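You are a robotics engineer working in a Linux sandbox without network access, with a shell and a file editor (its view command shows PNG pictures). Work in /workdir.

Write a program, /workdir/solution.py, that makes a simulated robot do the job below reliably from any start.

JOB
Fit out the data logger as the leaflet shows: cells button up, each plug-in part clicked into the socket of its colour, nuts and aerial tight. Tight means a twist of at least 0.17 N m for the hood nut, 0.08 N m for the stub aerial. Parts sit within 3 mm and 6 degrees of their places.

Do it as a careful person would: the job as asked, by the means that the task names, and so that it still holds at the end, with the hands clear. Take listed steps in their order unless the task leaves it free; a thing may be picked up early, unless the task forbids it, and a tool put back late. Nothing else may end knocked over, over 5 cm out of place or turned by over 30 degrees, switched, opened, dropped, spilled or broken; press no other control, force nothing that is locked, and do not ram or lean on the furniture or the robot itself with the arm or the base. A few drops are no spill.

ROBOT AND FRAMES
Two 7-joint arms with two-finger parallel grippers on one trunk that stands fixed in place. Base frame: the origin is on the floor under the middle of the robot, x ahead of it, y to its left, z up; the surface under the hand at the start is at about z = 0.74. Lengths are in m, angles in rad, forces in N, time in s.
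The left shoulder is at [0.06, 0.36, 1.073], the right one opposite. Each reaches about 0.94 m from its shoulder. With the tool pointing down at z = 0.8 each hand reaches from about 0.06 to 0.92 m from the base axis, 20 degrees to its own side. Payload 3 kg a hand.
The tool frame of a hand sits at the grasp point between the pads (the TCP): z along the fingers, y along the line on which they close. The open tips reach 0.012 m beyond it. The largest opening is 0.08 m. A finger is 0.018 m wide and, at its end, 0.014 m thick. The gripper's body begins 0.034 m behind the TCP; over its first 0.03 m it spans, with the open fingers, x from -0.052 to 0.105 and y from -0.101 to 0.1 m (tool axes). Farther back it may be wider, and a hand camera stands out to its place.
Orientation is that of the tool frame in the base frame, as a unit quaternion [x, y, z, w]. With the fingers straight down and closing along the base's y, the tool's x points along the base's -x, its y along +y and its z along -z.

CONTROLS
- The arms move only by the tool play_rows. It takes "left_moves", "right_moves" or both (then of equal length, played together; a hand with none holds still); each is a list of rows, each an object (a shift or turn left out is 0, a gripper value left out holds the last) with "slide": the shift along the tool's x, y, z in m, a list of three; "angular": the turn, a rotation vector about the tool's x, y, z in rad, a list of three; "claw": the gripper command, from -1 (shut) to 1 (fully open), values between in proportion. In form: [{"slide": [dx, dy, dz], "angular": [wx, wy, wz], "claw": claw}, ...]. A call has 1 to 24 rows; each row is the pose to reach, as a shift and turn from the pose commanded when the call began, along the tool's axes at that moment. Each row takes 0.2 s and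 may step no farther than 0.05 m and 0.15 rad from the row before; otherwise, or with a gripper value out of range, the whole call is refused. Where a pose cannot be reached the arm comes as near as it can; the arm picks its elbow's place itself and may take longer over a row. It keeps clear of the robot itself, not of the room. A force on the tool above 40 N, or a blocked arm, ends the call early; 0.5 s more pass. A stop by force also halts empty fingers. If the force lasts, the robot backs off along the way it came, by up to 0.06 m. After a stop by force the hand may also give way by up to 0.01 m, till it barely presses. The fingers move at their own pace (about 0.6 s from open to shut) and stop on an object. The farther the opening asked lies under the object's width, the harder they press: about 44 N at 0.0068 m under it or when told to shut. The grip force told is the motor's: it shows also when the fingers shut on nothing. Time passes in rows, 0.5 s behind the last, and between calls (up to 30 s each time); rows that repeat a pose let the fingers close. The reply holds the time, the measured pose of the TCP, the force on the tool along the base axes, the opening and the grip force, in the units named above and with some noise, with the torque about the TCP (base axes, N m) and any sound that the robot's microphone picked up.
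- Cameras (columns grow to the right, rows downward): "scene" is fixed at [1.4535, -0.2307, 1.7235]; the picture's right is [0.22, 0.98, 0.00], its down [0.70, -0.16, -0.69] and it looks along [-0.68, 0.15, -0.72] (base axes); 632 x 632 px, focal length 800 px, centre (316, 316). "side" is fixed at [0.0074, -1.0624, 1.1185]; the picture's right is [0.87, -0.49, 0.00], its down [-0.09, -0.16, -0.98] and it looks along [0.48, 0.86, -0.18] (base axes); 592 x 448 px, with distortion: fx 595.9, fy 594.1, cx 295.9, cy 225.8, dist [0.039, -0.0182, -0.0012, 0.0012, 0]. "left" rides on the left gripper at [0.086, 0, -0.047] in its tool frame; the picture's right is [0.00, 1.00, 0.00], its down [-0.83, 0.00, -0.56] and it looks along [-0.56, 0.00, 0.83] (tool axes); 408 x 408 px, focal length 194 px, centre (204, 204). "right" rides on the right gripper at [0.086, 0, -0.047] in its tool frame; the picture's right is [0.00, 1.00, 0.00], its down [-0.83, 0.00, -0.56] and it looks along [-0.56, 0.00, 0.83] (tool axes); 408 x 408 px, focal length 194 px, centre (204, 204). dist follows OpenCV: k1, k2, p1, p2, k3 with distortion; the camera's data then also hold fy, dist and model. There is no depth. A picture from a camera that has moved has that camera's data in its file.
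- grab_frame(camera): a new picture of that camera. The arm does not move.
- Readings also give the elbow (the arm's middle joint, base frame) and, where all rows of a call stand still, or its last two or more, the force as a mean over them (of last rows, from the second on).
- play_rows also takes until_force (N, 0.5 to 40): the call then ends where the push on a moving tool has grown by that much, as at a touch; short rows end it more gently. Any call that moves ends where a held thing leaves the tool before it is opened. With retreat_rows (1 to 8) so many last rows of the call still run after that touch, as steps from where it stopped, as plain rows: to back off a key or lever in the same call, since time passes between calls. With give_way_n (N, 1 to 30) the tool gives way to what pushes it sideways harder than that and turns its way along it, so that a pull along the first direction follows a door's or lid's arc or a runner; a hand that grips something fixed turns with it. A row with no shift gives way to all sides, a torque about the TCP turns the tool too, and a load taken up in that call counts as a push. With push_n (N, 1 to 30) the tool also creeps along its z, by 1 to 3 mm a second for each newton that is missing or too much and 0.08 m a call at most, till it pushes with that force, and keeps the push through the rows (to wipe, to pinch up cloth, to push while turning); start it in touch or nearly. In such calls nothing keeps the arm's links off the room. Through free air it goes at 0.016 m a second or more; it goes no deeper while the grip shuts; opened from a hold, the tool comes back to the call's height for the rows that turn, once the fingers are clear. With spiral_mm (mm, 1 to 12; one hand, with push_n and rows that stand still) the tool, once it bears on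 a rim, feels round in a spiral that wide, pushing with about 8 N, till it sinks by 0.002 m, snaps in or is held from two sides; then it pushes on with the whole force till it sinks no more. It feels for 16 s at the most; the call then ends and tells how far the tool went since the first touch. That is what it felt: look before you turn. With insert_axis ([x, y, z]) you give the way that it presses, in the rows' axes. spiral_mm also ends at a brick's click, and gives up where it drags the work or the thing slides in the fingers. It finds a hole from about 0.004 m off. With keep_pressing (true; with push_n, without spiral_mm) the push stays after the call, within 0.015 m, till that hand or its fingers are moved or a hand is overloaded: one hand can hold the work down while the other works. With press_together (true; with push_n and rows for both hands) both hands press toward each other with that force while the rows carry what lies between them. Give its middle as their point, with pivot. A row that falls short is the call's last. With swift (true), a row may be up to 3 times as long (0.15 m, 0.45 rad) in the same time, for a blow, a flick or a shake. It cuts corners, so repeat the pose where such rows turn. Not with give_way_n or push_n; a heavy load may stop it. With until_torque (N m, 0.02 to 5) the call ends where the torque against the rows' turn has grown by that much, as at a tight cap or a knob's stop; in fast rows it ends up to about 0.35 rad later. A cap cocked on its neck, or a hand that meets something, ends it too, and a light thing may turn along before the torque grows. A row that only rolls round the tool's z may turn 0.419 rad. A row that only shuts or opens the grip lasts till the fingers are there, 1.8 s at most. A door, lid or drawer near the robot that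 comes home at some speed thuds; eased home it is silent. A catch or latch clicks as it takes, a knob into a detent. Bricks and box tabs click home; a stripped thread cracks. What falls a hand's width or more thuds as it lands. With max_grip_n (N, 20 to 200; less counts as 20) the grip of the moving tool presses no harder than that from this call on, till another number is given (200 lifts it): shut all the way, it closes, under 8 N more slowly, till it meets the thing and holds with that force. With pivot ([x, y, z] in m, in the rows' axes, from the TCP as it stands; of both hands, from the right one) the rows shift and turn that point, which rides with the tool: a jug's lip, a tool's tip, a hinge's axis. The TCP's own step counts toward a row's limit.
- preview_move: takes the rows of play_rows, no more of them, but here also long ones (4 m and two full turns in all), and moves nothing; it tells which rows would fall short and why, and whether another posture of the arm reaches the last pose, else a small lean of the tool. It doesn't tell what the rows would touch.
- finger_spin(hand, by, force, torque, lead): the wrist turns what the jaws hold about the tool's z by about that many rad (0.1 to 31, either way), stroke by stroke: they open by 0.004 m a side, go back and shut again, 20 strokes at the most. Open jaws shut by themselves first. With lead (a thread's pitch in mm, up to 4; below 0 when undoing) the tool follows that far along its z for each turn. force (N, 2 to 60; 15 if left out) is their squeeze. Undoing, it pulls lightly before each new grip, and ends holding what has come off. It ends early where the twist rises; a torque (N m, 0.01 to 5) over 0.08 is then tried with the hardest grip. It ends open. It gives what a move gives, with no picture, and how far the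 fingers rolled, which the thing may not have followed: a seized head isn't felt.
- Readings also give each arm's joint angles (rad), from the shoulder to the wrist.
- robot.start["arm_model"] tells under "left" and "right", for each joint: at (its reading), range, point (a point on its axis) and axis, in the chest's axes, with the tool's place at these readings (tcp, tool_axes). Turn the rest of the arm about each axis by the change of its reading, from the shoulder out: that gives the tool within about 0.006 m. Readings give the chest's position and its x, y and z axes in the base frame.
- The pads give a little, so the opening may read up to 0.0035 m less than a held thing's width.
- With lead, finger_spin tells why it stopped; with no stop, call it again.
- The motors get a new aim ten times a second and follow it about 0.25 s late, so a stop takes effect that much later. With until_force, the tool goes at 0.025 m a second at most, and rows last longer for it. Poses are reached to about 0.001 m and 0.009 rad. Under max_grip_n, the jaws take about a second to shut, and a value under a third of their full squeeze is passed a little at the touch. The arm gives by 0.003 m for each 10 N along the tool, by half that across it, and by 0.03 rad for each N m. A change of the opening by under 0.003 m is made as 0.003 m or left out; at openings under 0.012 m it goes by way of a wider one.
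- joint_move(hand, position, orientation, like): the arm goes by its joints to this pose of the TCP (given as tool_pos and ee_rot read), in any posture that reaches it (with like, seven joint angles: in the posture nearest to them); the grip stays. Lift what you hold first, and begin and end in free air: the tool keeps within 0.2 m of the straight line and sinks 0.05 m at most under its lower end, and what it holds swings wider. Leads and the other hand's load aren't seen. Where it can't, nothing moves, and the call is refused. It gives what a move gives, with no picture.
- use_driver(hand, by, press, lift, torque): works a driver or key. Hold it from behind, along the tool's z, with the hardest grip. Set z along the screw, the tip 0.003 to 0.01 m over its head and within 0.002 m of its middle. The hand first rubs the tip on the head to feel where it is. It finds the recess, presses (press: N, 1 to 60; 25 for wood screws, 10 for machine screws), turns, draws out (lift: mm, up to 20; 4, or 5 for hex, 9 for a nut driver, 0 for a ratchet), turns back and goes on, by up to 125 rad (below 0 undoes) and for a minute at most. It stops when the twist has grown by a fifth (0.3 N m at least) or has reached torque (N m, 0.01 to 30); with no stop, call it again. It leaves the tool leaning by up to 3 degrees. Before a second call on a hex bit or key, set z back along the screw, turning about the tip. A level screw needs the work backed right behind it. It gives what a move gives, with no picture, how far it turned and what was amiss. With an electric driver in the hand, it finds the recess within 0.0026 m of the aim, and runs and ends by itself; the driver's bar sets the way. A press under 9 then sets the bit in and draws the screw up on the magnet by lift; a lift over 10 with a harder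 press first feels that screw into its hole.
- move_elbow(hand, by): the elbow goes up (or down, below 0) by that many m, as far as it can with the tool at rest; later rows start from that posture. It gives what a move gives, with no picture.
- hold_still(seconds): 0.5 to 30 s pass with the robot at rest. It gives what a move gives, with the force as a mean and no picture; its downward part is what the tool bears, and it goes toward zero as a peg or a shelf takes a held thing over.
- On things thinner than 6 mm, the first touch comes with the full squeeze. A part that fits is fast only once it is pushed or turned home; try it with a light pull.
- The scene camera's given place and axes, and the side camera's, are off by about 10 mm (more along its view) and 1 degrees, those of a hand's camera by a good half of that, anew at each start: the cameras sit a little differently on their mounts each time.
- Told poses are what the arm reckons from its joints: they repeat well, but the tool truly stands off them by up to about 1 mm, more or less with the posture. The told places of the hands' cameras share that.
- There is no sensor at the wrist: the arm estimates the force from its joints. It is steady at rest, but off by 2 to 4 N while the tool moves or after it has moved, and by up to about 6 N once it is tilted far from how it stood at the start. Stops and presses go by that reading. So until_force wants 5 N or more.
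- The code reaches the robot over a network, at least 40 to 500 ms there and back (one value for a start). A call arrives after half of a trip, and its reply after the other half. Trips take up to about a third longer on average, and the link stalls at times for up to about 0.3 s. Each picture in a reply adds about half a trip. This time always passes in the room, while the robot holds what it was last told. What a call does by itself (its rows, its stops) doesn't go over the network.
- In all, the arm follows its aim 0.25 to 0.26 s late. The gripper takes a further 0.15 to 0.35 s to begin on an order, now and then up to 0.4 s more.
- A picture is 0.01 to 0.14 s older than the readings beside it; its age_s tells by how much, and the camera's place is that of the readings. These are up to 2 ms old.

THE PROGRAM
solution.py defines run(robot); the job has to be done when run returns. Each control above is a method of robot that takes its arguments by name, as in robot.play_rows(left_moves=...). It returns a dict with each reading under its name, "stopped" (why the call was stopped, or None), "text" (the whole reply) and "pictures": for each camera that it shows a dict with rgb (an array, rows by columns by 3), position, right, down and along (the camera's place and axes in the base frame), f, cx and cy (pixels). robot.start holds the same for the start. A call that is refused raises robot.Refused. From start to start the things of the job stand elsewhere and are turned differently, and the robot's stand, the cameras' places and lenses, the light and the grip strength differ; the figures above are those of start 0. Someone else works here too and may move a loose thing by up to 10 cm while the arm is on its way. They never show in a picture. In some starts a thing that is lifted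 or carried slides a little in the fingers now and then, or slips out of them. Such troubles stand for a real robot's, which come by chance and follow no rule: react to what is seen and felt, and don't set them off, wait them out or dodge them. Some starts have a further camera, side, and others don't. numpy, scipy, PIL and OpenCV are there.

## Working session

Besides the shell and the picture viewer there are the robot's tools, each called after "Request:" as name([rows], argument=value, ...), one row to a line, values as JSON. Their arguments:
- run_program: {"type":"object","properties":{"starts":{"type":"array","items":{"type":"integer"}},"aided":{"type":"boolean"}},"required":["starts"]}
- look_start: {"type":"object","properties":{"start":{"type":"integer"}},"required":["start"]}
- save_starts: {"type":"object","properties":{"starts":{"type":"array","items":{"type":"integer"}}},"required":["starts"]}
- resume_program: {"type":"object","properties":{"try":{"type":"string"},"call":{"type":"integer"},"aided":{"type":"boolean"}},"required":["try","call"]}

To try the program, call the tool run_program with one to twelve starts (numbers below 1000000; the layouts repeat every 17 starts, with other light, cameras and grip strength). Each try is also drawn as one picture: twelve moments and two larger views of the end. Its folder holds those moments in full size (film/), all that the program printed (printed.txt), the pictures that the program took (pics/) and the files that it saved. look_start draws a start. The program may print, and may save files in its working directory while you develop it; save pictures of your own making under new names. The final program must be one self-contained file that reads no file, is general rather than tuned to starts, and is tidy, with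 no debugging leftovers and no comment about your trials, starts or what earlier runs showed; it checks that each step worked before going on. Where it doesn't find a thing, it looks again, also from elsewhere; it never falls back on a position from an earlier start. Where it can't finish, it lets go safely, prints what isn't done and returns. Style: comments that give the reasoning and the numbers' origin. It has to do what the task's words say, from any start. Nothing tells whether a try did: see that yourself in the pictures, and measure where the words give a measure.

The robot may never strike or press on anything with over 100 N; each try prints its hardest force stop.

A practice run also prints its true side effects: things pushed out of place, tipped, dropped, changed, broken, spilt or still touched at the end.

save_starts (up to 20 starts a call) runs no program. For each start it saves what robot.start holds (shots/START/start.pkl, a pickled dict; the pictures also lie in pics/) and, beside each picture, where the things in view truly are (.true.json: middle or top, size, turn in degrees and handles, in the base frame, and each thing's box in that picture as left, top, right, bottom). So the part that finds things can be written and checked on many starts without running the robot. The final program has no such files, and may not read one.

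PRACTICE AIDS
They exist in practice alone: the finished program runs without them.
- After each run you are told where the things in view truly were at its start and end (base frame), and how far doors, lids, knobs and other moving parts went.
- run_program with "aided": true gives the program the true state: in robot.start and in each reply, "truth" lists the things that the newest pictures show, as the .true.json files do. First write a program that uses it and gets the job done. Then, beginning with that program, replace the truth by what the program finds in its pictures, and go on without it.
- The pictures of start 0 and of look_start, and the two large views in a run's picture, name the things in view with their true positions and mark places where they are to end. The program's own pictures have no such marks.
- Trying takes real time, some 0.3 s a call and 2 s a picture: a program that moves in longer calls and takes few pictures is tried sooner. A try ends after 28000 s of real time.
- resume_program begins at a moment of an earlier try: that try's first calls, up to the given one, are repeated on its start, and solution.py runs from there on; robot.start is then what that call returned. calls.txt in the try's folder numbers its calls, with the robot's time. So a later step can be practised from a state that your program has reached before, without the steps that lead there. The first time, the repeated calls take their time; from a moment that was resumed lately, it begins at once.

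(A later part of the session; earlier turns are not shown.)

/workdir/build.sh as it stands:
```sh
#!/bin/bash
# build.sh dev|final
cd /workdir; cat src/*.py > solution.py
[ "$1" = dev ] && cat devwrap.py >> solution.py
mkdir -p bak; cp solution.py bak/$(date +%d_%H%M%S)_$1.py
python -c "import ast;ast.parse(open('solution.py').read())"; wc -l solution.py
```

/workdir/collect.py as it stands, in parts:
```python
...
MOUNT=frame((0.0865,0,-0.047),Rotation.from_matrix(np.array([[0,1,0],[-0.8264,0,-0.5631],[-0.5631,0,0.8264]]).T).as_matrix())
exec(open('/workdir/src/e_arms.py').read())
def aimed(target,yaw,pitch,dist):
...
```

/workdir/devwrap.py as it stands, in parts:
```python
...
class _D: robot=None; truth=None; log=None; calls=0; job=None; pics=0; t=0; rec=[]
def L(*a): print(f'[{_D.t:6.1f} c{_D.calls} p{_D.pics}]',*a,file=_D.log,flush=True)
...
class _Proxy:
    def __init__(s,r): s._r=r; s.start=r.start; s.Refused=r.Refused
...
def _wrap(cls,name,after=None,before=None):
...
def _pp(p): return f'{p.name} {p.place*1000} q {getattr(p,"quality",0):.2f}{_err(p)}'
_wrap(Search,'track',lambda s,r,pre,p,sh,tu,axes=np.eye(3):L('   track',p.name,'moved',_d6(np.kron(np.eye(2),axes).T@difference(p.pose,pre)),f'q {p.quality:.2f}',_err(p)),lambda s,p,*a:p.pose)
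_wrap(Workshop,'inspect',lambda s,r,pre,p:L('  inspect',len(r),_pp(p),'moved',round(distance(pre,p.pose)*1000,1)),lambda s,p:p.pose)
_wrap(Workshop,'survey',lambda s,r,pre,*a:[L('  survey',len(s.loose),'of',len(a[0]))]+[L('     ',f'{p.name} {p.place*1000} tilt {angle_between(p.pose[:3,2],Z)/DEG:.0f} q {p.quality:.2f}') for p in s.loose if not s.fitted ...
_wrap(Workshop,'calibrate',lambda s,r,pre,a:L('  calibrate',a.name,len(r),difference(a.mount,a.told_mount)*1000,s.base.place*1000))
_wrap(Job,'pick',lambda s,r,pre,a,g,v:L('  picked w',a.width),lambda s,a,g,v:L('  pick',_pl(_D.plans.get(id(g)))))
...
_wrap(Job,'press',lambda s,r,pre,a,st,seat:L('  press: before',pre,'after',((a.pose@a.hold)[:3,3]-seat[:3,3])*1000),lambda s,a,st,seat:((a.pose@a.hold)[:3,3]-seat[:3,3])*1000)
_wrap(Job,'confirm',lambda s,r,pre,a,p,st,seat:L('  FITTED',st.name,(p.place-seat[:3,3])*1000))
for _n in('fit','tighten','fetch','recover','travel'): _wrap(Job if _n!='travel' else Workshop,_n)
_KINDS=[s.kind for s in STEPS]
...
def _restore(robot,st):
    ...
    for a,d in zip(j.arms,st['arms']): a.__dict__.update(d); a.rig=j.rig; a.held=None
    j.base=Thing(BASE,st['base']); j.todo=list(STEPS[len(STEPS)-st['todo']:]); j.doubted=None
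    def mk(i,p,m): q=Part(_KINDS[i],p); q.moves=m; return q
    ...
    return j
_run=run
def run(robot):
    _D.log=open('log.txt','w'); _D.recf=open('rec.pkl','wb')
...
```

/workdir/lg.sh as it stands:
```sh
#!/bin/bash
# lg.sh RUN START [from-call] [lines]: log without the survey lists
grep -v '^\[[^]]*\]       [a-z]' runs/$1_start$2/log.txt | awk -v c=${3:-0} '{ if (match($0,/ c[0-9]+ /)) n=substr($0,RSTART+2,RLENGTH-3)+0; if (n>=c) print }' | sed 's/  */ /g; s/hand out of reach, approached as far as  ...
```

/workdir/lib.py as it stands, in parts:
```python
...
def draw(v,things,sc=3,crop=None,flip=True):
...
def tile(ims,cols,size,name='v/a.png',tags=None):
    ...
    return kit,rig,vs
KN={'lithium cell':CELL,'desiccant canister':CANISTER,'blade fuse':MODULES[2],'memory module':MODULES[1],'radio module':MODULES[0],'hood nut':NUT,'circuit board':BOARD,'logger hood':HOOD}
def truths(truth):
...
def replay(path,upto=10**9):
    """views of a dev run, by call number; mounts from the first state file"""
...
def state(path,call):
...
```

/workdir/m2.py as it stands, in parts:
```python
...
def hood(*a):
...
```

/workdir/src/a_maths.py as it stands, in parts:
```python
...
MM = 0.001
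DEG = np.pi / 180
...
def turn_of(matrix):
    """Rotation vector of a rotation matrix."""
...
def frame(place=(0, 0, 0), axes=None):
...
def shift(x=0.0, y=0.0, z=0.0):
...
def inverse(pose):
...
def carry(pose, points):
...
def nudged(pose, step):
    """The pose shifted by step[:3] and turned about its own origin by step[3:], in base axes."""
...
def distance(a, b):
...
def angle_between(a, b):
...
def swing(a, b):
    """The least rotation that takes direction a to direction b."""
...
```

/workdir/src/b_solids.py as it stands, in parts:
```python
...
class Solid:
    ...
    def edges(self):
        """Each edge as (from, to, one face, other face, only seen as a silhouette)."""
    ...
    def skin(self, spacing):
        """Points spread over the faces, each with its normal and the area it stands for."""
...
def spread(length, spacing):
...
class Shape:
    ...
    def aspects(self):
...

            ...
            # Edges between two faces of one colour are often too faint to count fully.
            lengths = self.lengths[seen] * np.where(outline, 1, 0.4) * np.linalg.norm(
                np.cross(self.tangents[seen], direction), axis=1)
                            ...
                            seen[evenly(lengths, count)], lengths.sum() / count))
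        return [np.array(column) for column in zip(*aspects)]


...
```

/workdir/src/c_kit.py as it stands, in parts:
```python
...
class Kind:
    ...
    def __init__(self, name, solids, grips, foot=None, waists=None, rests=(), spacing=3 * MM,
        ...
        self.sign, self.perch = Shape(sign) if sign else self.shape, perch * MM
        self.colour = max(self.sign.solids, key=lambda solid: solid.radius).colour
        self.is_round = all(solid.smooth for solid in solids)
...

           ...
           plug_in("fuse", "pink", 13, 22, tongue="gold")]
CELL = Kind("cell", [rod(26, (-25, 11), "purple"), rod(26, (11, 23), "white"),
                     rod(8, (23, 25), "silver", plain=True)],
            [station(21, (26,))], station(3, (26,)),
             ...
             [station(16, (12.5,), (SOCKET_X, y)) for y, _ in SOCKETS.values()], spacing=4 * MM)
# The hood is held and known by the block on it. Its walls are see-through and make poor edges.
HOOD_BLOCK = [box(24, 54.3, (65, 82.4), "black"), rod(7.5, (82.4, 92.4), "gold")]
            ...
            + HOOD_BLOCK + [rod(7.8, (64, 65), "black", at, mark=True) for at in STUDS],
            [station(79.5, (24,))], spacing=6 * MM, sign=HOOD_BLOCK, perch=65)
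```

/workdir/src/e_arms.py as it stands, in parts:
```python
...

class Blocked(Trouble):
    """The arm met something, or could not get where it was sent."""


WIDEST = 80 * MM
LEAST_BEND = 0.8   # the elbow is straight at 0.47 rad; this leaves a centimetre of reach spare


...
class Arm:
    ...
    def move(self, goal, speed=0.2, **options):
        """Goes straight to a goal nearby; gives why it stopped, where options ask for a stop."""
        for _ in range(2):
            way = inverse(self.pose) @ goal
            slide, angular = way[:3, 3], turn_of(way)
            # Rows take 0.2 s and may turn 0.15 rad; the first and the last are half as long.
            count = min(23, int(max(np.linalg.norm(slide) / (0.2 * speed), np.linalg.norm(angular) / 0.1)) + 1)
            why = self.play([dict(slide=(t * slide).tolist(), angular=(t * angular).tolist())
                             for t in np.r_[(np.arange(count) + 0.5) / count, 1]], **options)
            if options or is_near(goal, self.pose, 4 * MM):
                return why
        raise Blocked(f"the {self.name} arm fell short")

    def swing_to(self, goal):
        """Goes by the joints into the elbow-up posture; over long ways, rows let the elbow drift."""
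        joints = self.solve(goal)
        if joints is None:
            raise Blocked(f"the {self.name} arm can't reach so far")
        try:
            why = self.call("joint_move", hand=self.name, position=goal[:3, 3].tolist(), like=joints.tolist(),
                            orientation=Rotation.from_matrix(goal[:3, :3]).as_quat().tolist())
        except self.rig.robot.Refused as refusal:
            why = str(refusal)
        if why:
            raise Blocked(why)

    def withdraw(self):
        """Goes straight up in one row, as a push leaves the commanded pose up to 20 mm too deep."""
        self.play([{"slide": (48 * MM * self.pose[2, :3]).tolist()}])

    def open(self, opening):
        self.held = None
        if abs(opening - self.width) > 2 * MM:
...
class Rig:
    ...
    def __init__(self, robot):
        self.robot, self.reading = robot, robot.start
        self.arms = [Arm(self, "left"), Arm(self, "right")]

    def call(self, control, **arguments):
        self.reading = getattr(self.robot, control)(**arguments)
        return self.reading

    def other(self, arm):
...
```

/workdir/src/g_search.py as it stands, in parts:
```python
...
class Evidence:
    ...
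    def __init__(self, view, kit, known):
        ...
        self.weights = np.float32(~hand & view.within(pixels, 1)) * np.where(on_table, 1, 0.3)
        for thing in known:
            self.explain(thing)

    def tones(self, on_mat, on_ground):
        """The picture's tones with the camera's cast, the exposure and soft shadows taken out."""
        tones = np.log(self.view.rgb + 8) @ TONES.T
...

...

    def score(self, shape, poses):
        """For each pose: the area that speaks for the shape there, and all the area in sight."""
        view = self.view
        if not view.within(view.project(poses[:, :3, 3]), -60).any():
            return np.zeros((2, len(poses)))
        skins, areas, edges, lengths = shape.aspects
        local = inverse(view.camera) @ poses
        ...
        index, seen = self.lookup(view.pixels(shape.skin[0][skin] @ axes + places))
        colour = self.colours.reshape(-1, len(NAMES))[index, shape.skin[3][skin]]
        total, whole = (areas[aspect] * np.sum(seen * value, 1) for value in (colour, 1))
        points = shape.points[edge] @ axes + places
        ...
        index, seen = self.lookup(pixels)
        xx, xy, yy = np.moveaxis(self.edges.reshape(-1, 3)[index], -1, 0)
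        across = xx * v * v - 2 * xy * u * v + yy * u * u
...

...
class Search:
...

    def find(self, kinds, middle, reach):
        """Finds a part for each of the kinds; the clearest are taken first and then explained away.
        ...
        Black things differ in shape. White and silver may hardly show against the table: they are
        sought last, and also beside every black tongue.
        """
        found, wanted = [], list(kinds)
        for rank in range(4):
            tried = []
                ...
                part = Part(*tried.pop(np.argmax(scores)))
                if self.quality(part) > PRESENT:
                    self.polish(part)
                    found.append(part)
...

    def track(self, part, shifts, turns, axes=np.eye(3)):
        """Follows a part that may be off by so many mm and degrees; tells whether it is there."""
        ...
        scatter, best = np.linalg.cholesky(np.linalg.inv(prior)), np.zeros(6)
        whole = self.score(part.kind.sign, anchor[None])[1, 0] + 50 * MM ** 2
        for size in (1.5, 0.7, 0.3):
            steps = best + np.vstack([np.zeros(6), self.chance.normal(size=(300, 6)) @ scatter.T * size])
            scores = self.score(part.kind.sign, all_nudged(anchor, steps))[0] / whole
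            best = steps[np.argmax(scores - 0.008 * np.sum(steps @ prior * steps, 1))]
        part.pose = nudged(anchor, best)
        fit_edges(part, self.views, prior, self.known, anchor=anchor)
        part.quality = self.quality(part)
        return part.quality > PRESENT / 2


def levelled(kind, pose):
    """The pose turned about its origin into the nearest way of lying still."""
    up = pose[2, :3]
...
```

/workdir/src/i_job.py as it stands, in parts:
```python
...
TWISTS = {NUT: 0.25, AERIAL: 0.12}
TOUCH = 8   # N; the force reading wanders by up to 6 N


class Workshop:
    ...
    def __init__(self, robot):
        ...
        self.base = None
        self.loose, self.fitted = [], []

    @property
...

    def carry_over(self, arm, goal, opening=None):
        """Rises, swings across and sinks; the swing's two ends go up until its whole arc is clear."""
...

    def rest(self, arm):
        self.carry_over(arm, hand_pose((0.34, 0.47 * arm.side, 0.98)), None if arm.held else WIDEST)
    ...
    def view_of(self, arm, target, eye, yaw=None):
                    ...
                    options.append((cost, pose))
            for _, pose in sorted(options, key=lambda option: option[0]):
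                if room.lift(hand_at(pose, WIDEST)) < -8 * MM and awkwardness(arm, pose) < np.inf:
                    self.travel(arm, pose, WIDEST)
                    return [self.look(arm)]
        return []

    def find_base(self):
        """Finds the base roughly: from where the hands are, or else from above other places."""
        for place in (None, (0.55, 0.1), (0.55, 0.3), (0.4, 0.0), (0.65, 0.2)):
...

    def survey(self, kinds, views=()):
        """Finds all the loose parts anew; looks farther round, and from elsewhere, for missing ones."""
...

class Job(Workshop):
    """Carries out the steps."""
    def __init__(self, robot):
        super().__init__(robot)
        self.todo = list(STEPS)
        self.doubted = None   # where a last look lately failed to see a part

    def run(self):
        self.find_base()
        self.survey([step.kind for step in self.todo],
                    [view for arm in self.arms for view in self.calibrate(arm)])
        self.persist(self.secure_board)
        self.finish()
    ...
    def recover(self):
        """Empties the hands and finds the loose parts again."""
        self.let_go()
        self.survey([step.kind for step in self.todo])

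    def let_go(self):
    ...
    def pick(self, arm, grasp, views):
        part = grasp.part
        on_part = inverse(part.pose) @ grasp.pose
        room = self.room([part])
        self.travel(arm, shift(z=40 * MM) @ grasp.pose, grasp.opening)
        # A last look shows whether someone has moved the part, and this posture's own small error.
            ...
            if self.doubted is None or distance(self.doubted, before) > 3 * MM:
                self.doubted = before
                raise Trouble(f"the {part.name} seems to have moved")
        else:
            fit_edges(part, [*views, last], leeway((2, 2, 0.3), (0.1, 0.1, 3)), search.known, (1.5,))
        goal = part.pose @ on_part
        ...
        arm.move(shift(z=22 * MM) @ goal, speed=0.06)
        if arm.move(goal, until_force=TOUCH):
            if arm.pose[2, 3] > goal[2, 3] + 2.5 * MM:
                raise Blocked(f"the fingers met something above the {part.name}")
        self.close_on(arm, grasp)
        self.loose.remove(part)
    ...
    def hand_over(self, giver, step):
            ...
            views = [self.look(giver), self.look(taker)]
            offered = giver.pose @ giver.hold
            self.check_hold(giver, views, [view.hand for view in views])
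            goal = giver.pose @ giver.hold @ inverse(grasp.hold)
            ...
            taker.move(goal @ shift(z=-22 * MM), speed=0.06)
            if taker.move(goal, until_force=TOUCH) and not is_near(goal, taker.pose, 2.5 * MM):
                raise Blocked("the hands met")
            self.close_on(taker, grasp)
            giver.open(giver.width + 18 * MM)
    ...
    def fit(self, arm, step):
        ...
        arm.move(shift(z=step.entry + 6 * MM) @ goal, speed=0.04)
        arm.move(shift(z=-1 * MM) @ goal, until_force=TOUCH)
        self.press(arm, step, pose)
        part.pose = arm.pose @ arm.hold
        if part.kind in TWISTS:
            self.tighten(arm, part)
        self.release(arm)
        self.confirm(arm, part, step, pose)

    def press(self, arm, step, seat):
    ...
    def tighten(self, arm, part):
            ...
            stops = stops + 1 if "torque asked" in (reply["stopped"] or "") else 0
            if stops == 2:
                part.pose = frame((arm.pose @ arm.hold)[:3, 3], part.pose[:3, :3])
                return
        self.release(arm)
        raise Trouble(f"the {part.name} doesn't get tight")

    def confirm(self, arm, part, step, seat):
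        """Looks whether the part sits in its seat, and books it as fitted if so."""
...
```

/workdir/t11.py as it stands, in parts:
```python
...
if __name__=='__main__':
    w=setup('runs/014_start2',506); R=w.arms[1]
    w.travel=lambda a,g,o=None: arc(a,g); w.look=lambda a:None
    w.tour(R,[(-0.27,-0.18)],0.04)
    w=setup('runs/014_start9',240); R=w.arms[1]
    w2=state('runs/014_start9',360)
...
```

```bash
cd /workdir
python - <<'EOF'
p='src/g_search.py'; s=open(p).read()
s=s.replace('''        for thing in known:
            self.explain(thing)

    def tones(''','''
    def tones(''')
s=s.replace('''    def score(self, shape, poses):
        """For each pose: the area that speaks for the shape there, and all the area in sight."""
''','''    def in_sight(self, points, screens):
        return ~np.any([screen.hides(points, self.view.eye) for screen in screens], 0)

    def score(self, shape, poses, screens):
        """For each pose: the area that speaks for the shape there, and all the area in sight.

        What the screens hide of the shape in the first pose counts in none.
        """
''')
s=s.replace('''        colour = self.colours.reshape(-1, len(NAMES))[index, shape.skin[3][skin]]
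''','''        if screens:
            seen *= self.in_sight(carry(poses[0], shape.skin[0]), screens)[skin]
        colour = self.colours.reshape(-1, len(NAMES))[index, shape.skin[3][skin]]
''')
s=s.replace('''        xx, xy, yy = np.moveaxis(''','''        if screens:
            seen *= self.in_sight(carry(poses[0], shape.points), screens)[edge]
        xx, xy, yy = np.moveaxis(''')
s=s.replace('''    def score(self, shape, poses):
        return sum(evidence.score(shape, poses) for evidence in self.evidence)

    def quality(self, part):
        total, whole = self.score(part.kind.sign, part.pose[None])[:, 0]
''','''    def score(self, shape, poses, screens=()):
        return sum(evidence.score(shape, poses, screens) for evidence in self.evidence)

    def quality(self, part, screens=()):
        total, whole = self.score(part.kind.sign, part.pose[None], screens)[:, 0]
''')
s=s.replace('''    def find(self, kinds, middle, reach):''','''    def find(self, kinds, middle, reach, barren=()):''')
s=s.replace('''        sought last, and also beside every black tongue.
        """
        found, wanted = [], list(kinds)
''','''        sought last, and also beside every black tongue. Barren are parts that proved not to be there.
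        """
        for evidence, thing in itertools.product(self.evidence, self.known):
            evidence.explain(thing)
        found, wanted = [], list(kinds)
''')
s=s.replace('''                if self.quality(part) > PRESENT:
''','''                if self.quality(part) > PRESENT and not any(
                        old.kind is part.kind and distance(old.pose, part.pose) < 8 * MM for old in barren):
''')
a=s.index('        whole = self.score(part.kind.sign, anchor[None])'); b=s.index('def levelled')
s=s[:a]+'''        for size in (1.5, 0.7, 0.3):
            steps = best + np.vstack([np.zeros(6), self.chance.normal(size=(300, 6)) @ scatter.T * size])
            totals, wholes = self.score(part.kind.sign, all_nudged(anchor, steps), self.known)
            scores = totals / (wholes[0] + 50 * MM ** 2)
            best = steps[np.argmax(scores - 0.008 * np.sum(steps @ prior * steps, 1))]
        part.pose = nudged(anchor, best)
        fit_edges(part, self.views, prior, self.known, anchor=anchor)
        part.quality = self.quality(part, self.known)
        return part.quality > PRESENT / 2


'''+s[b:]
open(p,'w').write(s)
EOF
cat > t12.py <<'EOF'
from lib import *
from t11 import setup
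import re
for path in ('runs/014_start5','runs/014_start2','runs/014_start9'):
    log=open(path+'/log.txt').read().split('\n')
    calls=[int(re.search(r' c(\d+) ',l).group(1)) for l in log if ('FITTED' in l or 'TROUBLE in confirm' in l)]
    rig,vs=replay(path,max(calls)+1)
    for c in calls:
        if c not in vs: c-=1
        if c not in vs: continue
        w=state(path,c-1); step=w.todo[0]; host,seat=w.seat_of(step)
        w.loose=[p for p in w.loose if p.kind is not step.kind]
        out=[]
        for dz in (0,-6,-12):
            p=Part(step.kind,shift(z=dz*MM)@seat); t=time.time()
            S=w.search([vs[c]]); S.track(p,(1,1,6),(2,2,1))
            out.append(f'{(p.place-seat[:3,3])*1000} q {p.quality:.2f}')
        p=Part(step.kind,seat@shift(y=0.0)); 
        print(path[-2:],step.name,*out,f'{time.time()-t:.2f}s')
EOF
python t12.py
```

```text
t5 cell 1 [ 0.33  0.53 -1.32] q 0.57 [ 0.36  0.52 -1.33] q 0.57 [ 0.33  0.62 -1.4 ] q 0.57 0.18s
t5 cell 2 [ 0.03 -0.66 -0.72] q 0.59 [ 0.03 -0.61 -0.78] q 0.59 [ 0.07 -0.53 -0.83] q 0.59 0.16s
t5 cell 3 [ 0.69 -0.6  -0.78] q 0.58 [ 0.73 -0.52 -0.85] q 0.58 [ 0.75 -0.49 -0.89] q 0.58 0.16s
t5 cell 4 [ 0.42  0.64 -0.93] q 0.61 [ 0.7   0.18 -1.17] q 0.61 [ 0.48  0.56 -1.02] q 0.61 0.17s
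t5 desiccant canister [-0.12  0.24 -0.03] q 0.59 [-0.09  0.3  -0.1 ] q 0.58 [-0.05  0.37 -0.18] q 0.58 0.15s
t5 circuit board [ 0.55 -0.74 -0.6 ] q 0.49 [ 0.55 -0.74 -0.59] q 0.49 [ 0.58 -0.72 -0.67] q 0.49 0.18s
t5 blue plug [0.84 0.48 0.57] q 0.39 [0.82 0.39 0.44] q 0.39 [  1.46   0.46 -15.41] q 0.51 0.14s
t2 cell 1 [ 0.48 -0.25 -1.02] q 0.54 [ 0.49 -0.27 -1.04] q 0.54 [ 0.52 -0.31 -1.07] q 0.54 0.17s
t2 cell 2 [ 0.62  0.01 -1.1 ] q 0.61 [ 0.63  0.01 -1.11] q 0.61 [ 0.65 -0.03 -1.14] q 0.61 0.16s
t2 cell 3 [ 0.71 -0.26 -1.34] q 0.60 [ 0.7  -0.22 -1.32] q 0.60 [ 0.73 -0.32 -1.37] q 0.60 0.16s
t2 cell 4 [ 0.59 -0.2  -0.93] q 0.58 [ 0.6  -0.23 -0.95] q 0.58 [ 0.62 -0.28 -0.98] q 0.57 0.16s
t2 desiccant canister [ 1.45 -0.47 -0.96] q 0.47 [ 1.37 -0.58 -1.02] q 0.46 [ 1.4  -0.63 -1.07] q 0.46 0.15s
t9 cell 1 [ 0.96  0.59 -2.29] q 0.59 [ 0.94  0.65 -2.33] q 0.59 [ 0.92  0.69 -2.37] q 0.59 0.15s
t9 cell 2 [ 0.34 -0.27 -1.75] q 0.58 [ 0.37 -0.22 -1.8 ] q 0.58 [ 0.4  -0.16 -1.84] q 0.58 0.15s
t9 cell 3 [ 0.44 -0.47 -1.48] q 0.57 [ 0.46 -0.43 -1.51] q 0.57 [ 0.49 -0.39 -1.55] q 0.57 0.16s
t9 cell 4 [-0.17 -0.03 -1.4 ] q 0.61 [-0.15  0.01 -1.44] q 0.61 [-0.12  0.05 -1.48] q 0.61 0.16s
t9 desiccant canister [ 0.46 -0.23 -1.15] q 0.45 [ 0.46 -0.29 -1.19] q 0.44 [ 0.45 -0.33 -1.21] q 0.44 0.14s
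```

```bash
cd /workdir; cat > t13.py <<'EOF'
from lib import *
D=[replay(p,n)[1] for p,n in (('runs/014_start5',220),('runs/014_start2',300),('runs/014_start9',220))]
def variant(top,ch,btn,bd,band,d=26):
    return Shape([rod(d,(-25,band),'purple'),rod(d,(band,top-ch),'white'),rod(d-2*ch,(top-ch,top),'white',foot=d),rod(bd,(top,btn),'silver')]) if ch else Shape([rod(d,(-25,band),'purple'),rod(d,(band,top),'white'),rod(bd,(top,btn),'silver',plain=True)])
ims=[]
for name,sh in (('old',variant(23,0,25,8,11)),('ch1',variant(23,1,25,8,11)),('ch1.5',variant(23,1.5,25,8,11)),('ch1.5b10',variant(23,1.5,25,8,10)),('t22.5 ch1 b10',variant(22.5,1,25,8,10)),('t23 ch2 b10',variant(23,2,25,9,10))):
    E=[];R=[]
    for vs in D:
        for v in vs.values():
            for t in v.truth or []:
                if t['name']=='lithium cell' and t['tilt']<2 and 0.07<np.linalg.norm(v.eye-t['centre'])<0.17 and v.within(v.project(np.array(t['centre'])),60) and t['centre'][2]<0.78:
                    th=Thing(sh,frame(t['centre'])); fit_edges(th,[v],leeway((0.7,0.7,3),0.2))
                    E.append((th.place-t['centre'])*1000); _,_,o,w=edge_equations(th,v,2,[v.hand]); R.append(np.average(abs(o),weights=w))
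                    if name=='old' and len(ims)<4 and np.linalg.norm(v.eye-t['centre'])<0.135: ims.append(draw(v,[Thing(sh,frame(t['centre']))],4,(np.array(t['centre']),0.035)))
    print(name,len(E),np.median(E,0),np.std(E,0),np.mean(R))
tile(ims,4,300)
EOF
python t13.py
```

```text
old 84 [ 0.34  0.26 -1.85] [0.47 0.62 0.59] 0.3377310419288042
ch1 84 [ 0.05  0.11 -0.33] [0.41 0.3  0.57] 0.4394680511316296
ch1.5 84 [-0.04  0.08  0.25] [0.43 0.3  0.65] 0.4811331077580268
ch1.5b10 84 [ 0.15  0.19 -0.08] [0.4  0.41 0.55] 0.42521325004308635
t22.5 ch1 b10 84 [ 0.12  0.17 -0.01] [0.39 0.4  0.54] 0.4149749845072152
t23 ch2 b10 84 [0.04 0.08 0.64] [0.39 0.32 0.6 ] 0.4064090607410173
```

View /workdir/v/a.png

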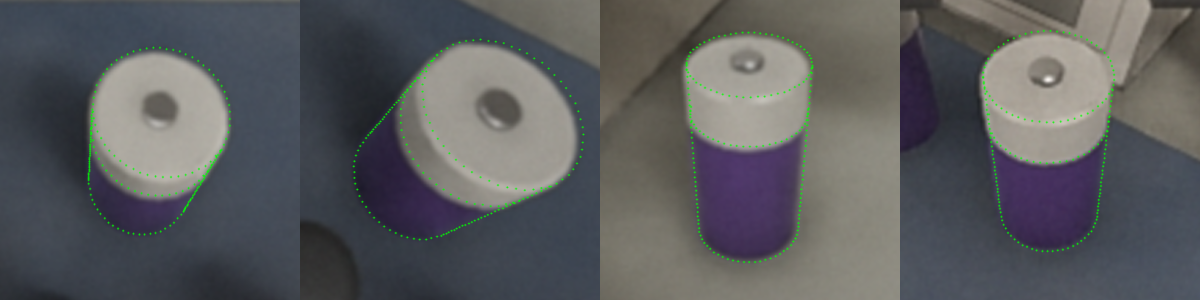

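```bash
cd /workdir; python - <<'EOF'
p='src/c_kit.py'; s=open(p).read()
s=s.replace('''CELL = Kind("cell", [rod(26, (-25, 11), "purple"), rod(26, (11, 23), "white"),
                     rod(8, (23, 25), "silver", plain=True)],''','''CELL = Kind("cell", [rod(26, (-25, 10.3), "purple"), rod(26, (10.3, 21.5), "white"),
                     rod(24, (21.5, 22.5), "white", foot=26), rod(8, (22.5, 25), "silver")],''')
s=s.replace('''[station(79.5, (24,))], spacing=6 * MM, sign=HOOD_BLOCK, perch=65)''','''[station(79.5, (24,))], spacing=6 * MM, perch=64,
            sign=HOOD_BLOCK + [box(48, 78, (64, 65), "white", plain=True)])''')
s=s.replace("self.colour = max(self.sign.solids, key=lambda solid: solid.radius).colour","self.colour = (sign or solids)[0].colour")
s=s.replace("# The hood is held and known by the block on it. Its walls are see-through and make poor edges.","# The hood is held by the block on it and known by that and the white round it, as its walls\n# are see-through and make poor edges.")
open(p,'w').write(s)

p='src/e_arms.py'; s=open(p).read()
s=s.replace('''class Blocked(Trouble):
    """The arm met something, or could not get where it was sent."""
''','''class Blocked(Trouble):
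    """The arm met something, or could not get where it was sent."""


class NoWay(Trouble):
    """The arm has not set out, as it has no clear way."""
''')
a=s.index('        for _ in range(2):\n            way'); b=s.index('    def withdraw(')
s=s[:a]+'''        way = inverse(self.pose) @ goal
        slide, angular = way[:3, 3], turn_of(way)
        # Rows take 0.2 s and may turn 0.15 rad; the first and the last are half as long.
        count = int(max(np.linalg.norm(slide) / (0.2 * speed), np.linalg.norm(angular) / 0.1)) + 1
        why = self.play([dict(slide=(t * slide).tolist(), angular=(t * angular).tolist())
                         for t in np.r_[spread(min(count, 23), 1), 1]], **options)
        if not why and not is_near(goal, self.pose, 6 * MM):
            raise Blocked(f"the {self.name} arm fell short")
        return why

    def feel_to(self, goal, within=2.5 * MM):
        """Moves gently, and raises if the hand meets something before it is that near the goal."""
        if self.move(goal, until_force=TOUCH) and distance(goal, self.pose) > within:
            raise Blocked(f"the {self.name} hand met something")

    def swing_to(self, goal):
        """Goes by the joints into the elbow-up posture; over long ways, rows let the elbow drift."""
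        joints = self.solve(goal)
        if joints is None:
            raise NoWay(f"the {self.name} arm can't reach so far")
        try:
            why = self.call("joint_move", hand=self.name, position=goal[:3, 3].tolist(), like=joints.tolist(),
                            orientation=Rotation.from_matrix(goal[:3, :3]).as_quat().tolist())
        except self.rig.robot.Refused as refusal:
            raise NoWay(f"the {self.name} arm's move was refused ({refusal})") from None
        if why:
            raise Blocked(why)

'''+s[b:]
s=s.replace('''WIDEST = 80 * MM
''','''WIDEST = 80 * MM
TOUCH = 8          # N; the force reading wanders by up to 6 N
''')
s=s.replace('''        self.robot, self.reading = robot, robot.start
''','''        self.robot, self.reading = robot, robot.start
        self.clicks = 0   # how many have been heard
''')
s=s.replace('''        self.reading = getattr(self.robot, control)(**arguments)
''','''        self.reading = getattr(self.robot, control)(**arguments)
        self.clicks += "snap" in self.reading["text"].partition("heard:")[2]
''')
open(p,'w').write(s)

p='src/i_job.py'; s=open(p).read()
s=s.replace("TOUCH = 8   # N; the force reading wanders by up to 6 N\n","")
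s=s.replace('''        self.loose, self.fitted = [], []
''','''        self.todo = list(STEPS)
        self.loose, self.fitted = [], []
        self.lost = []     # parts that were not where they were thought to be
''')
a=s.index('    def carry_over('); b=s.index('    def rest(')
s=s[:a]+'''    def route(self, arm, goal, opening, spare):
        """The ends of a swing, so high above the hand and the goal that its whole arc is clear."""
        ends, room = [arm.pose, goal], self.room()
        points = hand_at(np.eye(4), max(arm.width, opening or 0))
        if arm.held:
            points = np.vstack([points, carry(arm.hold, arm.held.shape.bulk)])
        shares = np.linspace(0, 1, 40)
        for _ in range(8):
            first, last = (arm.solve(end) for end in ends)
            if last is None:
                break
            postures = np.linspace(arm.read("joint angles") if first is None else first, last, len(shares))
            lifts = spare + np.array([room.lift(carry(arm.forward(joints)[0], points)) for joints in postures])
            if lifts.max() < 0:
                return ends
            # Each end rises by what is missing near it.
            ends = [shift(z=np.max((lifts + 4 * MM) * np.minimum(2 * near, 1), initial=0)) @ end
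                    for end, near in zip(ends, (1 - shares, shares))]
        raise NoWay(f"the {arm.name} arm has no clear way")

    def carry_over(self, arm, goal, opening=None):
        """Rises, swings across and sinks; tries higher up if the robot refuses the swing."""
        for spare in (0, 40 * MM, 90 * MM):
            first, last = self.route(arm, goal, opening, spare)
            if distance(first, arm.pose) > 1 * MM:
                arm.move(first)
            if opening:
                arm.open(opening)
            try:
                if not is_near(last, arm.pose, 2 * MM):
                    arm.swing_to(last)
            except NoWay:
                continue
            if distance(last, goal) > 1 * MM:
                arm.feel_to(goal)
            return
        raise NoWay(f"the {arm.name} arm's move was refused")

'''+s[b:]
s=s.replace('''            for _, pose in sorted(options, key=lambda option: option[0]):
                if room.lift(hand_at(pose, WIDEST)) < -8 * MM and awkwardness(arm, pose) < np.inf:
                    self.travel(arm, pose, WIDEST)
                    return [self.look(arm)]
''','''            for _, pose in sorted(options, key=lambda option: option[0]):
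                if room.lift(hand_at(pose, WIDEST)) < -8 * MM and awkwardness(arm, pose) < np.inf:
                    try:
                        self.travel(arm, pose, WIDEST)
                    except NoWay:
                        break
                    return [self.look(arm)]
''')
a=s.index('    def survey('); b=s.index('class Job(')
s=s[:a]+'''    def missing(self):
        """The kinds of the parts that are still to fit and not known to be anywhere."""
        kinds = [step.kind for step in self.todo]
        for part in self.loose + [arm.held for arm in self.arms if arm.held]:
            kinds.remove(part.kind)
        return kinds

    def survey(self, views=()):
        """Looks all over the table for the missing parts; then farther round, and from elsewhere."""
        left, right = self.arms
        views = list(views)
        for jitter in (0, 0.04, -0.04):
            if not self.missing():
                return
            views += self.tour(left, [(0.05, 0.3), (-0.05, 0.24), (0.1, 0.03), (-0.17, 0.05)], jitter)
            views += self.tour(right, [(-0.13, -0.18), (0.02, -0.18), (0.17, -0.2), (0.17, -0.36),
                                       (0.02, -0.37), (-0.13, -0.37)], jitter)
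            if jitter:
                views += self.tour(right, [(-0.27, -0.4), (-0.27, -0.18), (0, -0.04)], jitter)
                views += self.tour(left, [(0, 0.1), (-0.27, 0.1), (-0.22, 0.3)], jitter)
            middle = carry(self.kit, (-0.03, -0.04, 0))
            self.loose += self.search(views).find(self.missing(), middle, (0.32, 0.47), self.lost)
            views = views[-6:]
        if self.missing():
            self.lost.clear()   # one of them may have been there after all

    def look_round(self, target, scale):
        """Views of a place from three sides, at so many times the nearest useful distance."""
        arm = self.arms[int(target[1] < 0)]
        return [view for offset in ((-0.06, 0.06, 0.125), (0.03, 0, 0.135), (-0.06, -0.06, 0.125))
                for view in self.view_of(arm, target, target + scale * np.array(offset))]

    def lose(self, part, why):
        """Strikes a part off the known ones; gives the trouble to raise."""
        if part in self.loose:
            self.loose.remove(part)
        self.lost.append(part)
        return Trouble(f"the {part.name} {why}")

    def inspect(self, part):
        """Takes a close look at a part and its neighbours; gives the views."""
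        target = carry(part.pose, part.kind.sign.middle)
        views = self.look_round(target, 1.6 if part.kind.is_large else 1)
        near = [part] + [other for other in self.loose if other is not part and not other.kind.is_large
                         and distance(other.pose, part.pose) < 70 * MM]
        search = self.search(views, near)
        found = search.find([other.kind for other in near], target, 90 * MM)
        unseen = []
        for other in near:
            same = [new for new in found if new.kind is other.kind]
            if same:
                new = min(same, key=lambda new: distance(new.pose, other.pose))
                found.remove(new)
                other.pose, other.quality = new.pose, new.quality
            else:
                unseen.append(other)
        # A part in a cup or a socket is mostly hidden, which only tracking allows for.
        if part in unseen and not self.search(views, [part]).track(part, 2, 3, least=1.5 * PRESENT):
            raise self.lose(part, "is not where it was")
        return views


'''+s[b:]
s=s.replace('''        super().__init__(robot)
        self.todo = list(STEPS)
''','''        super().__init__(robot)
''')
s=s.replace('''        self.survey([step.kind for step in self.todo],
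                    [view for arm in self.arms for view in self.calibrate(arm)])
''','''        self.survey([view for arm in self.arms for view in self.calibrate(arm)])
''')
s=s.replace('''        """Empties the hands and finds the loose parts again."""
        self.let_go()
        self.survey([step.kind for step in self.todo])
''','''        """Empties the hands and looks for what is missing, first where it was last seen."""
        self.let_go()
        if self.missing() and self.last_seen is not None:
            views = self.look_round(self.last_seen, 1.8)
            self.loose += self.search(views).find(self.missing(), self.last_seen, 0.15, self.lost)
        self.survey()
''')
s=s.replace('''        self.lost.append(part)
        return''','''        self.lost.append(part)
        self.last_seen = part.place
        return''')
s=s.replace('''        self.lost = []     # parts that were not where they were thought to be
''','''        self.lost = []          # parts that were not where they were thought to be
        self.last_seen = None   # the place of the part that was handled or lost last
''')
s=s.replace('''        room = self.room([part])
        self.travel(arm, shift(z=40''','''        self.travel(arm, shift(z=40''')
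s=s.replace('''                self.doubted = before
                raise Trouble(f"the {part.name} seems to have moved")
''','''                self.doubted = before
                self.loose.remove(part)
                raise Trouble(f"the {part.name} seems to have moved")
''')
s=s.replace('''        on_part = inverse(part.pose) @ grasp.pose
''','''        on_part, self.last_seen = inverse(part.pose) @ grasp.pose, part.place
''')
s=s.replace('''        if arm.move(goal, until_force=TOUCH):
            if arm.pose[2, 3] > goal[2, 3] + 2.5 * MM:
                raise Blocked(f"the fingers met something above the {part.name}")
''','''        arm.feel_to(goal)
''')
s=s.replace('''            offered = giver.pose @ giver.hold
''','')
s=s.replace('''            if taker.move(goal, until_force=TOUCH) and not is_near(goal, taker.pose, 2.5 * MM):
                raise Blocked("the hands met")
''','''            taker.feel_to(goal)
''')
s=s.replace('''        arm.move(shift(z=-1 * MM) @ goal, until_force=TOUCH)
        self.press(arm, step, pose)
        part.pose = arm.pose @ arm.hold
        if part.kind in TWISTS:
            self.tighten(arm, part)
        self.release(arm)
        self.confirm(arm, part, step, pose)
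''','''        clicks, self.last_seen = self.rig.clicks, seat[:3, 3]
        try:
            arm.move(shift(z=-1 * MM) @ goal, until_force=TOUCH)
            self.press(arm, step, pose)
            if part.kind in TWISTS:
                self.tighten(arm, part)
        finally:
            self.release(arm)
        self.confirm(arm, part, step, pose, self.rig.clicks > clicks)
''')
s=s.replace('''            if stops == 2:
                part.pose = frame((arm.pose @ arm.hold)[:3, 3], part.pose[:3, :3])
                return
        self.release(arm)
''','''            if stops == 2:
                return
''')
a=s.index('    def confirm('); b=s.index('def run(robot)')
s=s[:a]+'''    def confirm(self, arm, part, step, seat, clicked):
        """Looks whether the part sits in its seat, and books it as fitted if so."""
        kind, views = part.kind, [self.look(arm)]
        if kind.is_large:
            middle = carry(seat, kind.sign.middle)
            for side in (1, -1):
                views += self.view_of(arm, middle, middle + (-0.08, side * 0.06, 0.19))
        part.pose = seat
        if not self.search(views).track(part, (1, 1, 5), 1 if kind.is_large else (2, 2, 1)):
            raise Trouble(f"the {part.name} is not in its place")
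        *aside, above = part.place - seat[:3, 3]
        tilt = angle_between(part.pose[:3, 2], seat[:3, 2])
        # One view gives the height to 1.5 mm; a click tells more.
        if np.hypot(*aside) > 3 * MM or above > (4 if clicked else 2.5) * MM or tilt > 5 * DEG:
            self.loose.append(part)
            raise Trouble(f"the {part.name} is not home")
        part.pose = frame((*part.place[:2], seat[2, 3]), swing(part.pose[:3, 2], Z) @ part.pose[:3, :3])
        self.fitted.append(part)


'''+s[b:]
open(p,'w').write(s)

p='src/g_search.py'; s=open(p).read()
s=s.replace("def track(self, part, shifts, turns, axes=np.eye(3)):","def track(self, part, shifts, turns, axes=np.eye(3), least=PRESENT):")
s=s.replace("return part.quality > PRESENT / 2","return part.quality > least")
open(p,'w').write(s)

p='devwrap.py'; s=open(p).read()
s=s.replace("lambda s,r,pre,p,sh,tu,axes=np.eye(3):","lambda s,r,pre,p,sh,tu,axes=np.eye(3),least=0:").replace("lambda s,p,*a:p.pose)","lambda s,p,*a,**k:p.pose)")
a=s.index("_wrap(Workshop,'survey'"); b=s.index("_wrap(Workshop,'calibrate'")
s=s[:a]+'''_wrap(Workshop,'survey',lambda s,r,pre,*a:[L('  survey missing',[k.name for k in s.missing()])]+[L('     ',f'{p.name} {p.place*1000} tilt {angle_between(p.pose[:3,2],Z)/DEG:.0f} q {p.quality:.2f}') for p in s.loose if p not in pre],lambda s,*a:list(s.loose))
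_wrap(Job,'recover',lambda s,r,pre:L('  recovered',[_pp(p) for p in s.loose if p not in pre]),lambda s:list(s.loose))
'''+s[b:]
s=s.replace("lambda s,r,pre,a,p,st,seat:L('  FITTED',st.name,(p.place-seat[:3,3])*1000))","lambda s,r,pre,a,p,st,seat,cl:L('  FITTED',st.name,'click' if cl else ''))")
s=s.replace("for _n in('fit','tighten','fetch','recover','travel')","for _n in('fit','tighten','fetch','travel')")
s=s.replace("j.doubted=None","j.doubted=j.last_seen=None; j.lost=[]; j.rig.clicks=0")
s=s.replace("_run=run\n",'''# development: a step that fails three times is skipped, so that one try shows more
def _persist(self,action):
    bad=0; shaken=False
    for _ in range(12):
        try:
            if shaken: shaken=self.recover()
            if action(): return
        except Trouble as trouble:
            if not getattr(trouble,'seen',0): L('TROUBLE',trouble)
            bad+=1; _D.bad+=1; shaken=True
            if bad==3 or _D.bad>9: break
    L('SKIPPED',self.todo[0].name); print('SKIPPED',self.todo[0].name)
    if _D.bad>9 or self.todo[0].kind in (BOARD,HOOD) or action==self.secure_board: raise Trouble('dev stop')
    self.let_go()
    k=self.todo[0].kind
    if k not in self.missing():
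        p=[p for p in self.loose if p.kind is k][0]; self.loose.remove(p); self.fitted.append(p)
_D.bad=0
Job.persist=_persist
_run=run
''')
open(p,'w').write(s)
EOF
./build.sh dev; python - <<'EOF'
from lib import *
print([(k.name,k.colour) for k in dict.fromkeys(s.kind for s in STEPS)])
EOF
cat t7.py
```

```text
2008 solution.py
[('cell', 'purple'), ('desiccant canister', 'orange'), ('circuit board', 'green'), ('blue plug', 'blue'), ('white plug', 'white'), ('yellow plug', 'yellow'), ('red plug', 'red'), ('radio module', 'silver'), ('memory module', 'black'), ('fuse', 'pink'), ('hood', 'black'), ('nut', 'black'), ('aerial', 'black')]
from lib import *
ALL=[s.kind for s in STEPS]
ims=[]
for n in map(int,sys.argv[1:]):
    kit,rig,vs=calibrated(n); truth=rig.robot.start['truth']
    sv=[v for v in vs if v.tag in('survey','hood','base')]
    W=Workshop(rig.robot); W.base=Thing(BASE,rig.kit)
    t0=time.time()
    S=W.search(sv); t1=time.time()
    found=S.find(ALL,carry(rig.kit,[-0.04,-0.04,0]),(0.34,0.47))
    print(n,'time',round(t1-t0,1),round(time.time()-t1,1),len(found))
    for p in found:
        if p.kind.is_large: print('   ',p.name,(p.place-kit)*1000,heading(p.pose[:,0])/DEG,angle_between(p.pose[:3,2],Z)/DEG,p.quality)
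        else: show(p,truth)
    ims.append(draw(sv[4],found,2))
    pickle.dump([(ALL.index(p.kind),p.pose) for p in found],open(f'v/found{n}.pkl','wb'))
tile(ims,3,540)
```

```bash
cd /workdir; sed -i 's/\[-0.04,-0.04,0\]),(0.34,0.47)/[-0.03,-0.04,0]),(0.32,0.47)/' t7.py; cat > t14.py <<'EOF'
from lib import *
for path,rng in (('runs/014_start9',(329,361)),('runs/014_start9',(0,62)),('runs/014_start2',(0,62)),('runs/014_start2',(314,347)),('runs/014_start5',(0,64))):
    rig,vs=replay(path,rng[1]); w=state(path,max(rng[0],70)); w.loose=[]
    views=[v for c,v in vs.items() if c>=rng[0]]
    S=w.search(views); mid=carry(w.kit,(-0.03,-0.04,0))
    for e,t in itertools.product(S.evidence,S.known): e.explain(t)
    for pl in S.blobs(HOOD,'black',HOOD.perch+8*MM,mid,(0.4,0.47),5):
        p=Part(HOOD,S.around(HOOD,pl)); print(path[-2:],rng,pl,p.place,round(S.merit(HOOD,p.pose[None],False)[0]*1e6),round(S.quality(p),2))
EOF
python t14.py; python t7.py 2 4 7 11 14
```

```text
Traceback (most recent call last):
  File "/workdir/t14.py", line 8, in <module>
    p=Part(HOOD,S.around(HOOD,pl)); print(path[-2:],rng,pl,p.place,round(S.merit(HOOD,p.pose[None],False)[0]*1e6),round(S.quality(p),2))
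                ~~~~~~~~^^^^^^^^^
  File "/workdir/src/g_search.py", line 248, in around
    return self.climb(kind, frames(np.repeat(places, len(attitudes), 0),
           ~~~~~~~~~~^^^^^^^^^^^^^^^^^^^^^^^^^^^^^^^^^^^^^^^^^^^^^^^^^^^
  File "/workdir/src/g_search.py", line 226, in climb
    scores, climbers, radius = self.merit(kind, poses, True), [], kind.sign.radius
                               ~~~~~~~~~~^^^^^^^^^^^^^^^^^^^
  File "/workdir/src/g_search.py", line 222, in merit
    return self.score(kind.sign, poses)[0] * (1 - 0.12 * np.minimum(oddness, 4))
           ~~~~~~~~~~^^^^^^^^^^^^^^^^^^
  File "/workdir/src/g_search.py", line 186, in score
    return sum(evidence.score(shape, poses, screens) for evidence in self.evidence)
  File "/workdir/src/g_search.py", line 186, in <genexpr>
    return sum(evidence.score(shape, poses, screens) for evidence in self.evidence)
               ~~~~~~~~~~~~~~^^^^^^^^^^^^^^^^^^^^^^^
  File "/workdir/src/g_search.py", line 135, in score
    skins, areas, edges, lengths = shape.aspects
                                   ^^^^^^^^^^^^^
  File "/workdir/src/b_solids.py", line 174, in aspects
    seen[evenly(lengths, count)], lengths.sum() / count))
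    ~~~~^^^^^^^^^^^^^^^^^^^^^^^^
IndexError: index 0 is out of bounds for axis 0 with size 0
Traceback (most recent call last):
  File "/workdir/t7.py", line 10, in <module>
    found=S.find(ALL,carry(rig.kit,[-0.03,-0.04,0]),(0.32,0.47))
  File "/workdir/src/g_search.py", line 269, in find
    tried += [(kind, self.around(kind, place)) for place in apart(places, 8 * MM)]
                     ~~~~~~~~~~~^^^^^^^^^^^^^
  File "/workdir/src/g_search.py", line 248, in around
    return self.climb(kind, frames(np.repeat(places, len(attitudes), 0),
           ~~~~~~~~~~^^^^^^^^^^^^^^^^^^^^^^^^^^^^^^^^^^^^^^^^^^^^^^^^^^^
  File "/workdir/src/g_search.py", line 226, in climb
    scores, climbers, radius = self.merit(kind, poses, True), [], kind.sign.radius
                               ~~~~~~~~~~^^^^^^^^^^^^^^^^^^^
  File "/workdir/src/g_search.py", line 222, in merit
    return self.score(kind.sign, poses)[0] * (1 - 0.12 * np.minimum(oddness, 4))
           ~~~~~~~~~~^^^^^^^^^^^^^^^^^^
  File "/workdir/src/g_search.py", line 186, in score
    return sum(evidence.score(shape, poses, screens) for evidence in self.evidence)
  File "/workdir/src/g_search.py", line 186, in <genexpr>
    return sum(evidence.score(shape, poses, screens) for evidence in self.evidence)
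               ~~~~~~~~~~~~~~^^^^^^^^^^^^^^^^^^^^^^^
  File "/workdir/src/g_search.py", line 135, in score
    skins, areas, edges, lengths = shape.aspects
                                   ^^^^^^^^^^^^^
  File "/workdir/src/b_solids.py", line 174, in aspects
    seen[evenly(lengths, count)], lengths.sum() / count))
    ~~~~^^^^^^^^^^^^^^^^^^^^^^^^
IndexError: index 0 is out of bounds for axis 0 with size 0
```

```bash
cd /workdir; python - <<'EOF'
p='src/b_solids.py'; s=open(p).read()
a=s.index("            lengths = self.lengths[seen] * np.where(outline"); b=s.index("        return [np.array(column)")
s=s[:a]+'''            lengths = np.zeros(len(self.points))
            lengths[seen] = self.lengths[seen] * np.where(outline, 1, 0.4) * np.linalg.norm(
                np.cross(self.tangents[seen], direction), axis=1)
            aspects.append((evenly(shown, count), shown.sum() / count,
                            evenly(lengths, count), lengths.sum() / count))
'''+s[b:]
open(p,'w').write(s)
EOF
python t14.py 2>&1 | tail -30; python t7.py 2 4 7 11 14 2>&1 | tail -40
```

```text
t9 (329, 361) [0.25 0.06 0.81] [0.25 0.06 0.74] 641 0.19
t9 (329, 361) [ 0.24 -0.01  0.81] [ 0.17 -0.01  0.74] 28 0.04
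t9 (329, 361) [ 0.26 -0.33  0.81] [ 0.25 -0.34  0.74] 105 0.09
t9 (329, 361) [0.29 0.14 0.81] [0.28 0.17 0.74] 480 0.33
t9 (329, 361) [0.29 0.15 0.81] [0.28 0.17 0.74] 469 0.32
t9 (0, 62) [0.62 0.36 0.82] [0.64 0.36 0.75] 5883 0.46
t9 (0, 62) [0.66 0.36 0.82] [0.64 0.36 0.75] 5692 0.45
t9 (0, 62) [ 0.97 -0.38  0.81] [ 0.99 -0.38  0.74] 398 0.17
t9 (0, 62) [ 0.96 -0.45  0.81] [ 0.98 -0.47  0.74] 173 0.14
t9 (0, 62) [ 0.98 -0.46  0.81] [ 0.98 -0.47  0.74] 181 0.16
t2 (0, 62) [ 1.03 -0.42  0.81] [ 1.04 -0.42  0.74] 268 0.18
t2 (0, 62) [0.71 0.32 0.82] [0.7  0.33 0.75] 2825 0.22
t2 (0, 62) [ 0.98 -0.34  0.81] [ 1.   -0.34  0.74] 162 0.06
t2 (0, 62) [ 1.   -0.36  0.81] [ 1.03 -0.42  0.74] 253 0.17
t2 (0, 62) [0.72 0.34 0.82] [0.7  0.33 0.75] 2862 0.22
t2 (314, 347) [0.67 0.47 0.81] [0.67 0.46 0.75] 503 0.07
t2 (314, 347) [ 1.03 -0.42  0.81] [ 1.04 -0.42  0.74] 201 0.18
t2 (314, 347) [ 1.   -0.33  0.81] [ 1.05 -0.35  0.74] 116 0.08
t2 (314, 347) [ 1.   -0.37  0.81] [ 0.99 -0.34  0.74] 64 0.03
t2 (314, 347) [ 0.98 -0.34  0.81] [ 1.01 -0.35  0.74] 62 0.03
t5 (0, 64) [0.68 0.35 0.82] [0.66 0.36 0.75] 2450 0.2
t5 (0, 64) [0.66 0.37 0.82] [0.66 0.36 0.75] 2517 0.2
t5 (0, 64) [ 0.33 -0.12  0.81] [ 0.32 -0.11  0.74] 272 0.3
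t5 (0, 64) [ 0.33 -0.05  0.81] [ 0.32 -0.09  0.74] 264 0.27
t5 (0, 64) [ 0.33 -0.09  0.81] [ 0.32 -0.1   0.74] 257 0.27
2 time 1.6 28.8 17
    circuit board [146.44   0.58  12.88] 0.0188104302338021 0.2251898753540524 0.4989957824708926
    hood [ 40.06 237.41   1.08] -84.78619553704712 0.10649748640287812 0.5963611152542979
    aerial   [ 768.66 -198.69  759.23] tilt 96 0.38
4 time 1.8 27.1 17
    circuit board [146.43   0.25  12.77] 0.29770077411368345 0.16752171124416756 0.5089992244314314
    hood [ 92.47 304.45  -0.42] -92.08859780615356 4.169238550437368 0.5773269445720518
    aerial   [ 652.1  -261.92  759.8 ] tilt 96 0.48
    white pl [-0.41 -0.4   0.53] tilt 0/0 dyaw -1 0.29
7 time 1.5 24.9 17
    circuit board [147.64   0.84  11.95] 0.11333570123327233 0.13316279163327077 0.5107835548847619
    hood [ 35.16 265.7    0.76] -89.74008252087884 0.04621615674436288 0.6506791184606309
    aerial   [ 701.3  -382.92  759.62] tilt 96 0.41
11 time 1.6 26.5 17
    circuit board [147.2   -0.57  11.89] -0.2781185217028895 0.18060996805223647 0.5089745018253868
    hood [ 64.11 298.83   1.03] 86.7959104326877 0.05539089756251291 0.6302281597357198
    aerial   [ 704.26 -190.49  782.91] tilt 0 0.46
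    radio mo [-0.98 -2.02  0.25] tilt 81/79 dyaw 2 0.2
14 time 1.6 25.1 17
    circuit board [146.29   0.44  12.99] 0.08534457650282233 0.17625956310488436 0.5036437511456185
    hood [ 34.82 265.01   1.4 ] -89.96705558641051 0.07141054870495404 0.6560476579990603
    aerial   [ 771.69 -223.25  760.17] tilt 96 0.33
```

```bash
cd /workdir; cat > t15.py <<'EOF'
from lib import *
ims=[]
for path,rng in (('runs/014_start9',(329,361)),('runs/014_start2',(314,347)),('runs/014_start5',(29,64))):
    rig,vs=replay(path,rng[1]); w=state(path,max(rng[0],70)); hood=[p for p in w.loose if p.kind is HOOD][0]; w.loose=[]
    views=[v for c,v in vs.items() if c>=rng[0] and v.arm.name=='left'][-4:][:2]
    S=w.search(views)
    for e in S.evidence:
        ims.append(draw(e.view,[hood],1.5)); 
        c=e.colours; ims.append(np.uint8(np.dstack([c[...,NAMES.index('white')],c[...,NAMES.index('gold')],c[...,NAMES.index('black')]])*127+127)[::-1,::-1])
        print(e.view.arm.light,e.score(HOOD.sign,hood.pose[None],())[:,0]*1e6)
tile(ims,4,300)
EOF
python t15.py
```

```text
[ 5.34  0.   -0.03] [1645.4  3176.83]
[ 5.34  0.   -0.03] [0. 0.]
[ 5.17  0.01 -0.05] [-1962.54  4438.13]
[ 5.17  0.01 -0.05] [1731.98 2913.42]
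[ 5.04  0.02 -0.08] [-1932.28  4743.31]
[ 5.04  0.02 -0.08] [1688.01 2676.27]
```

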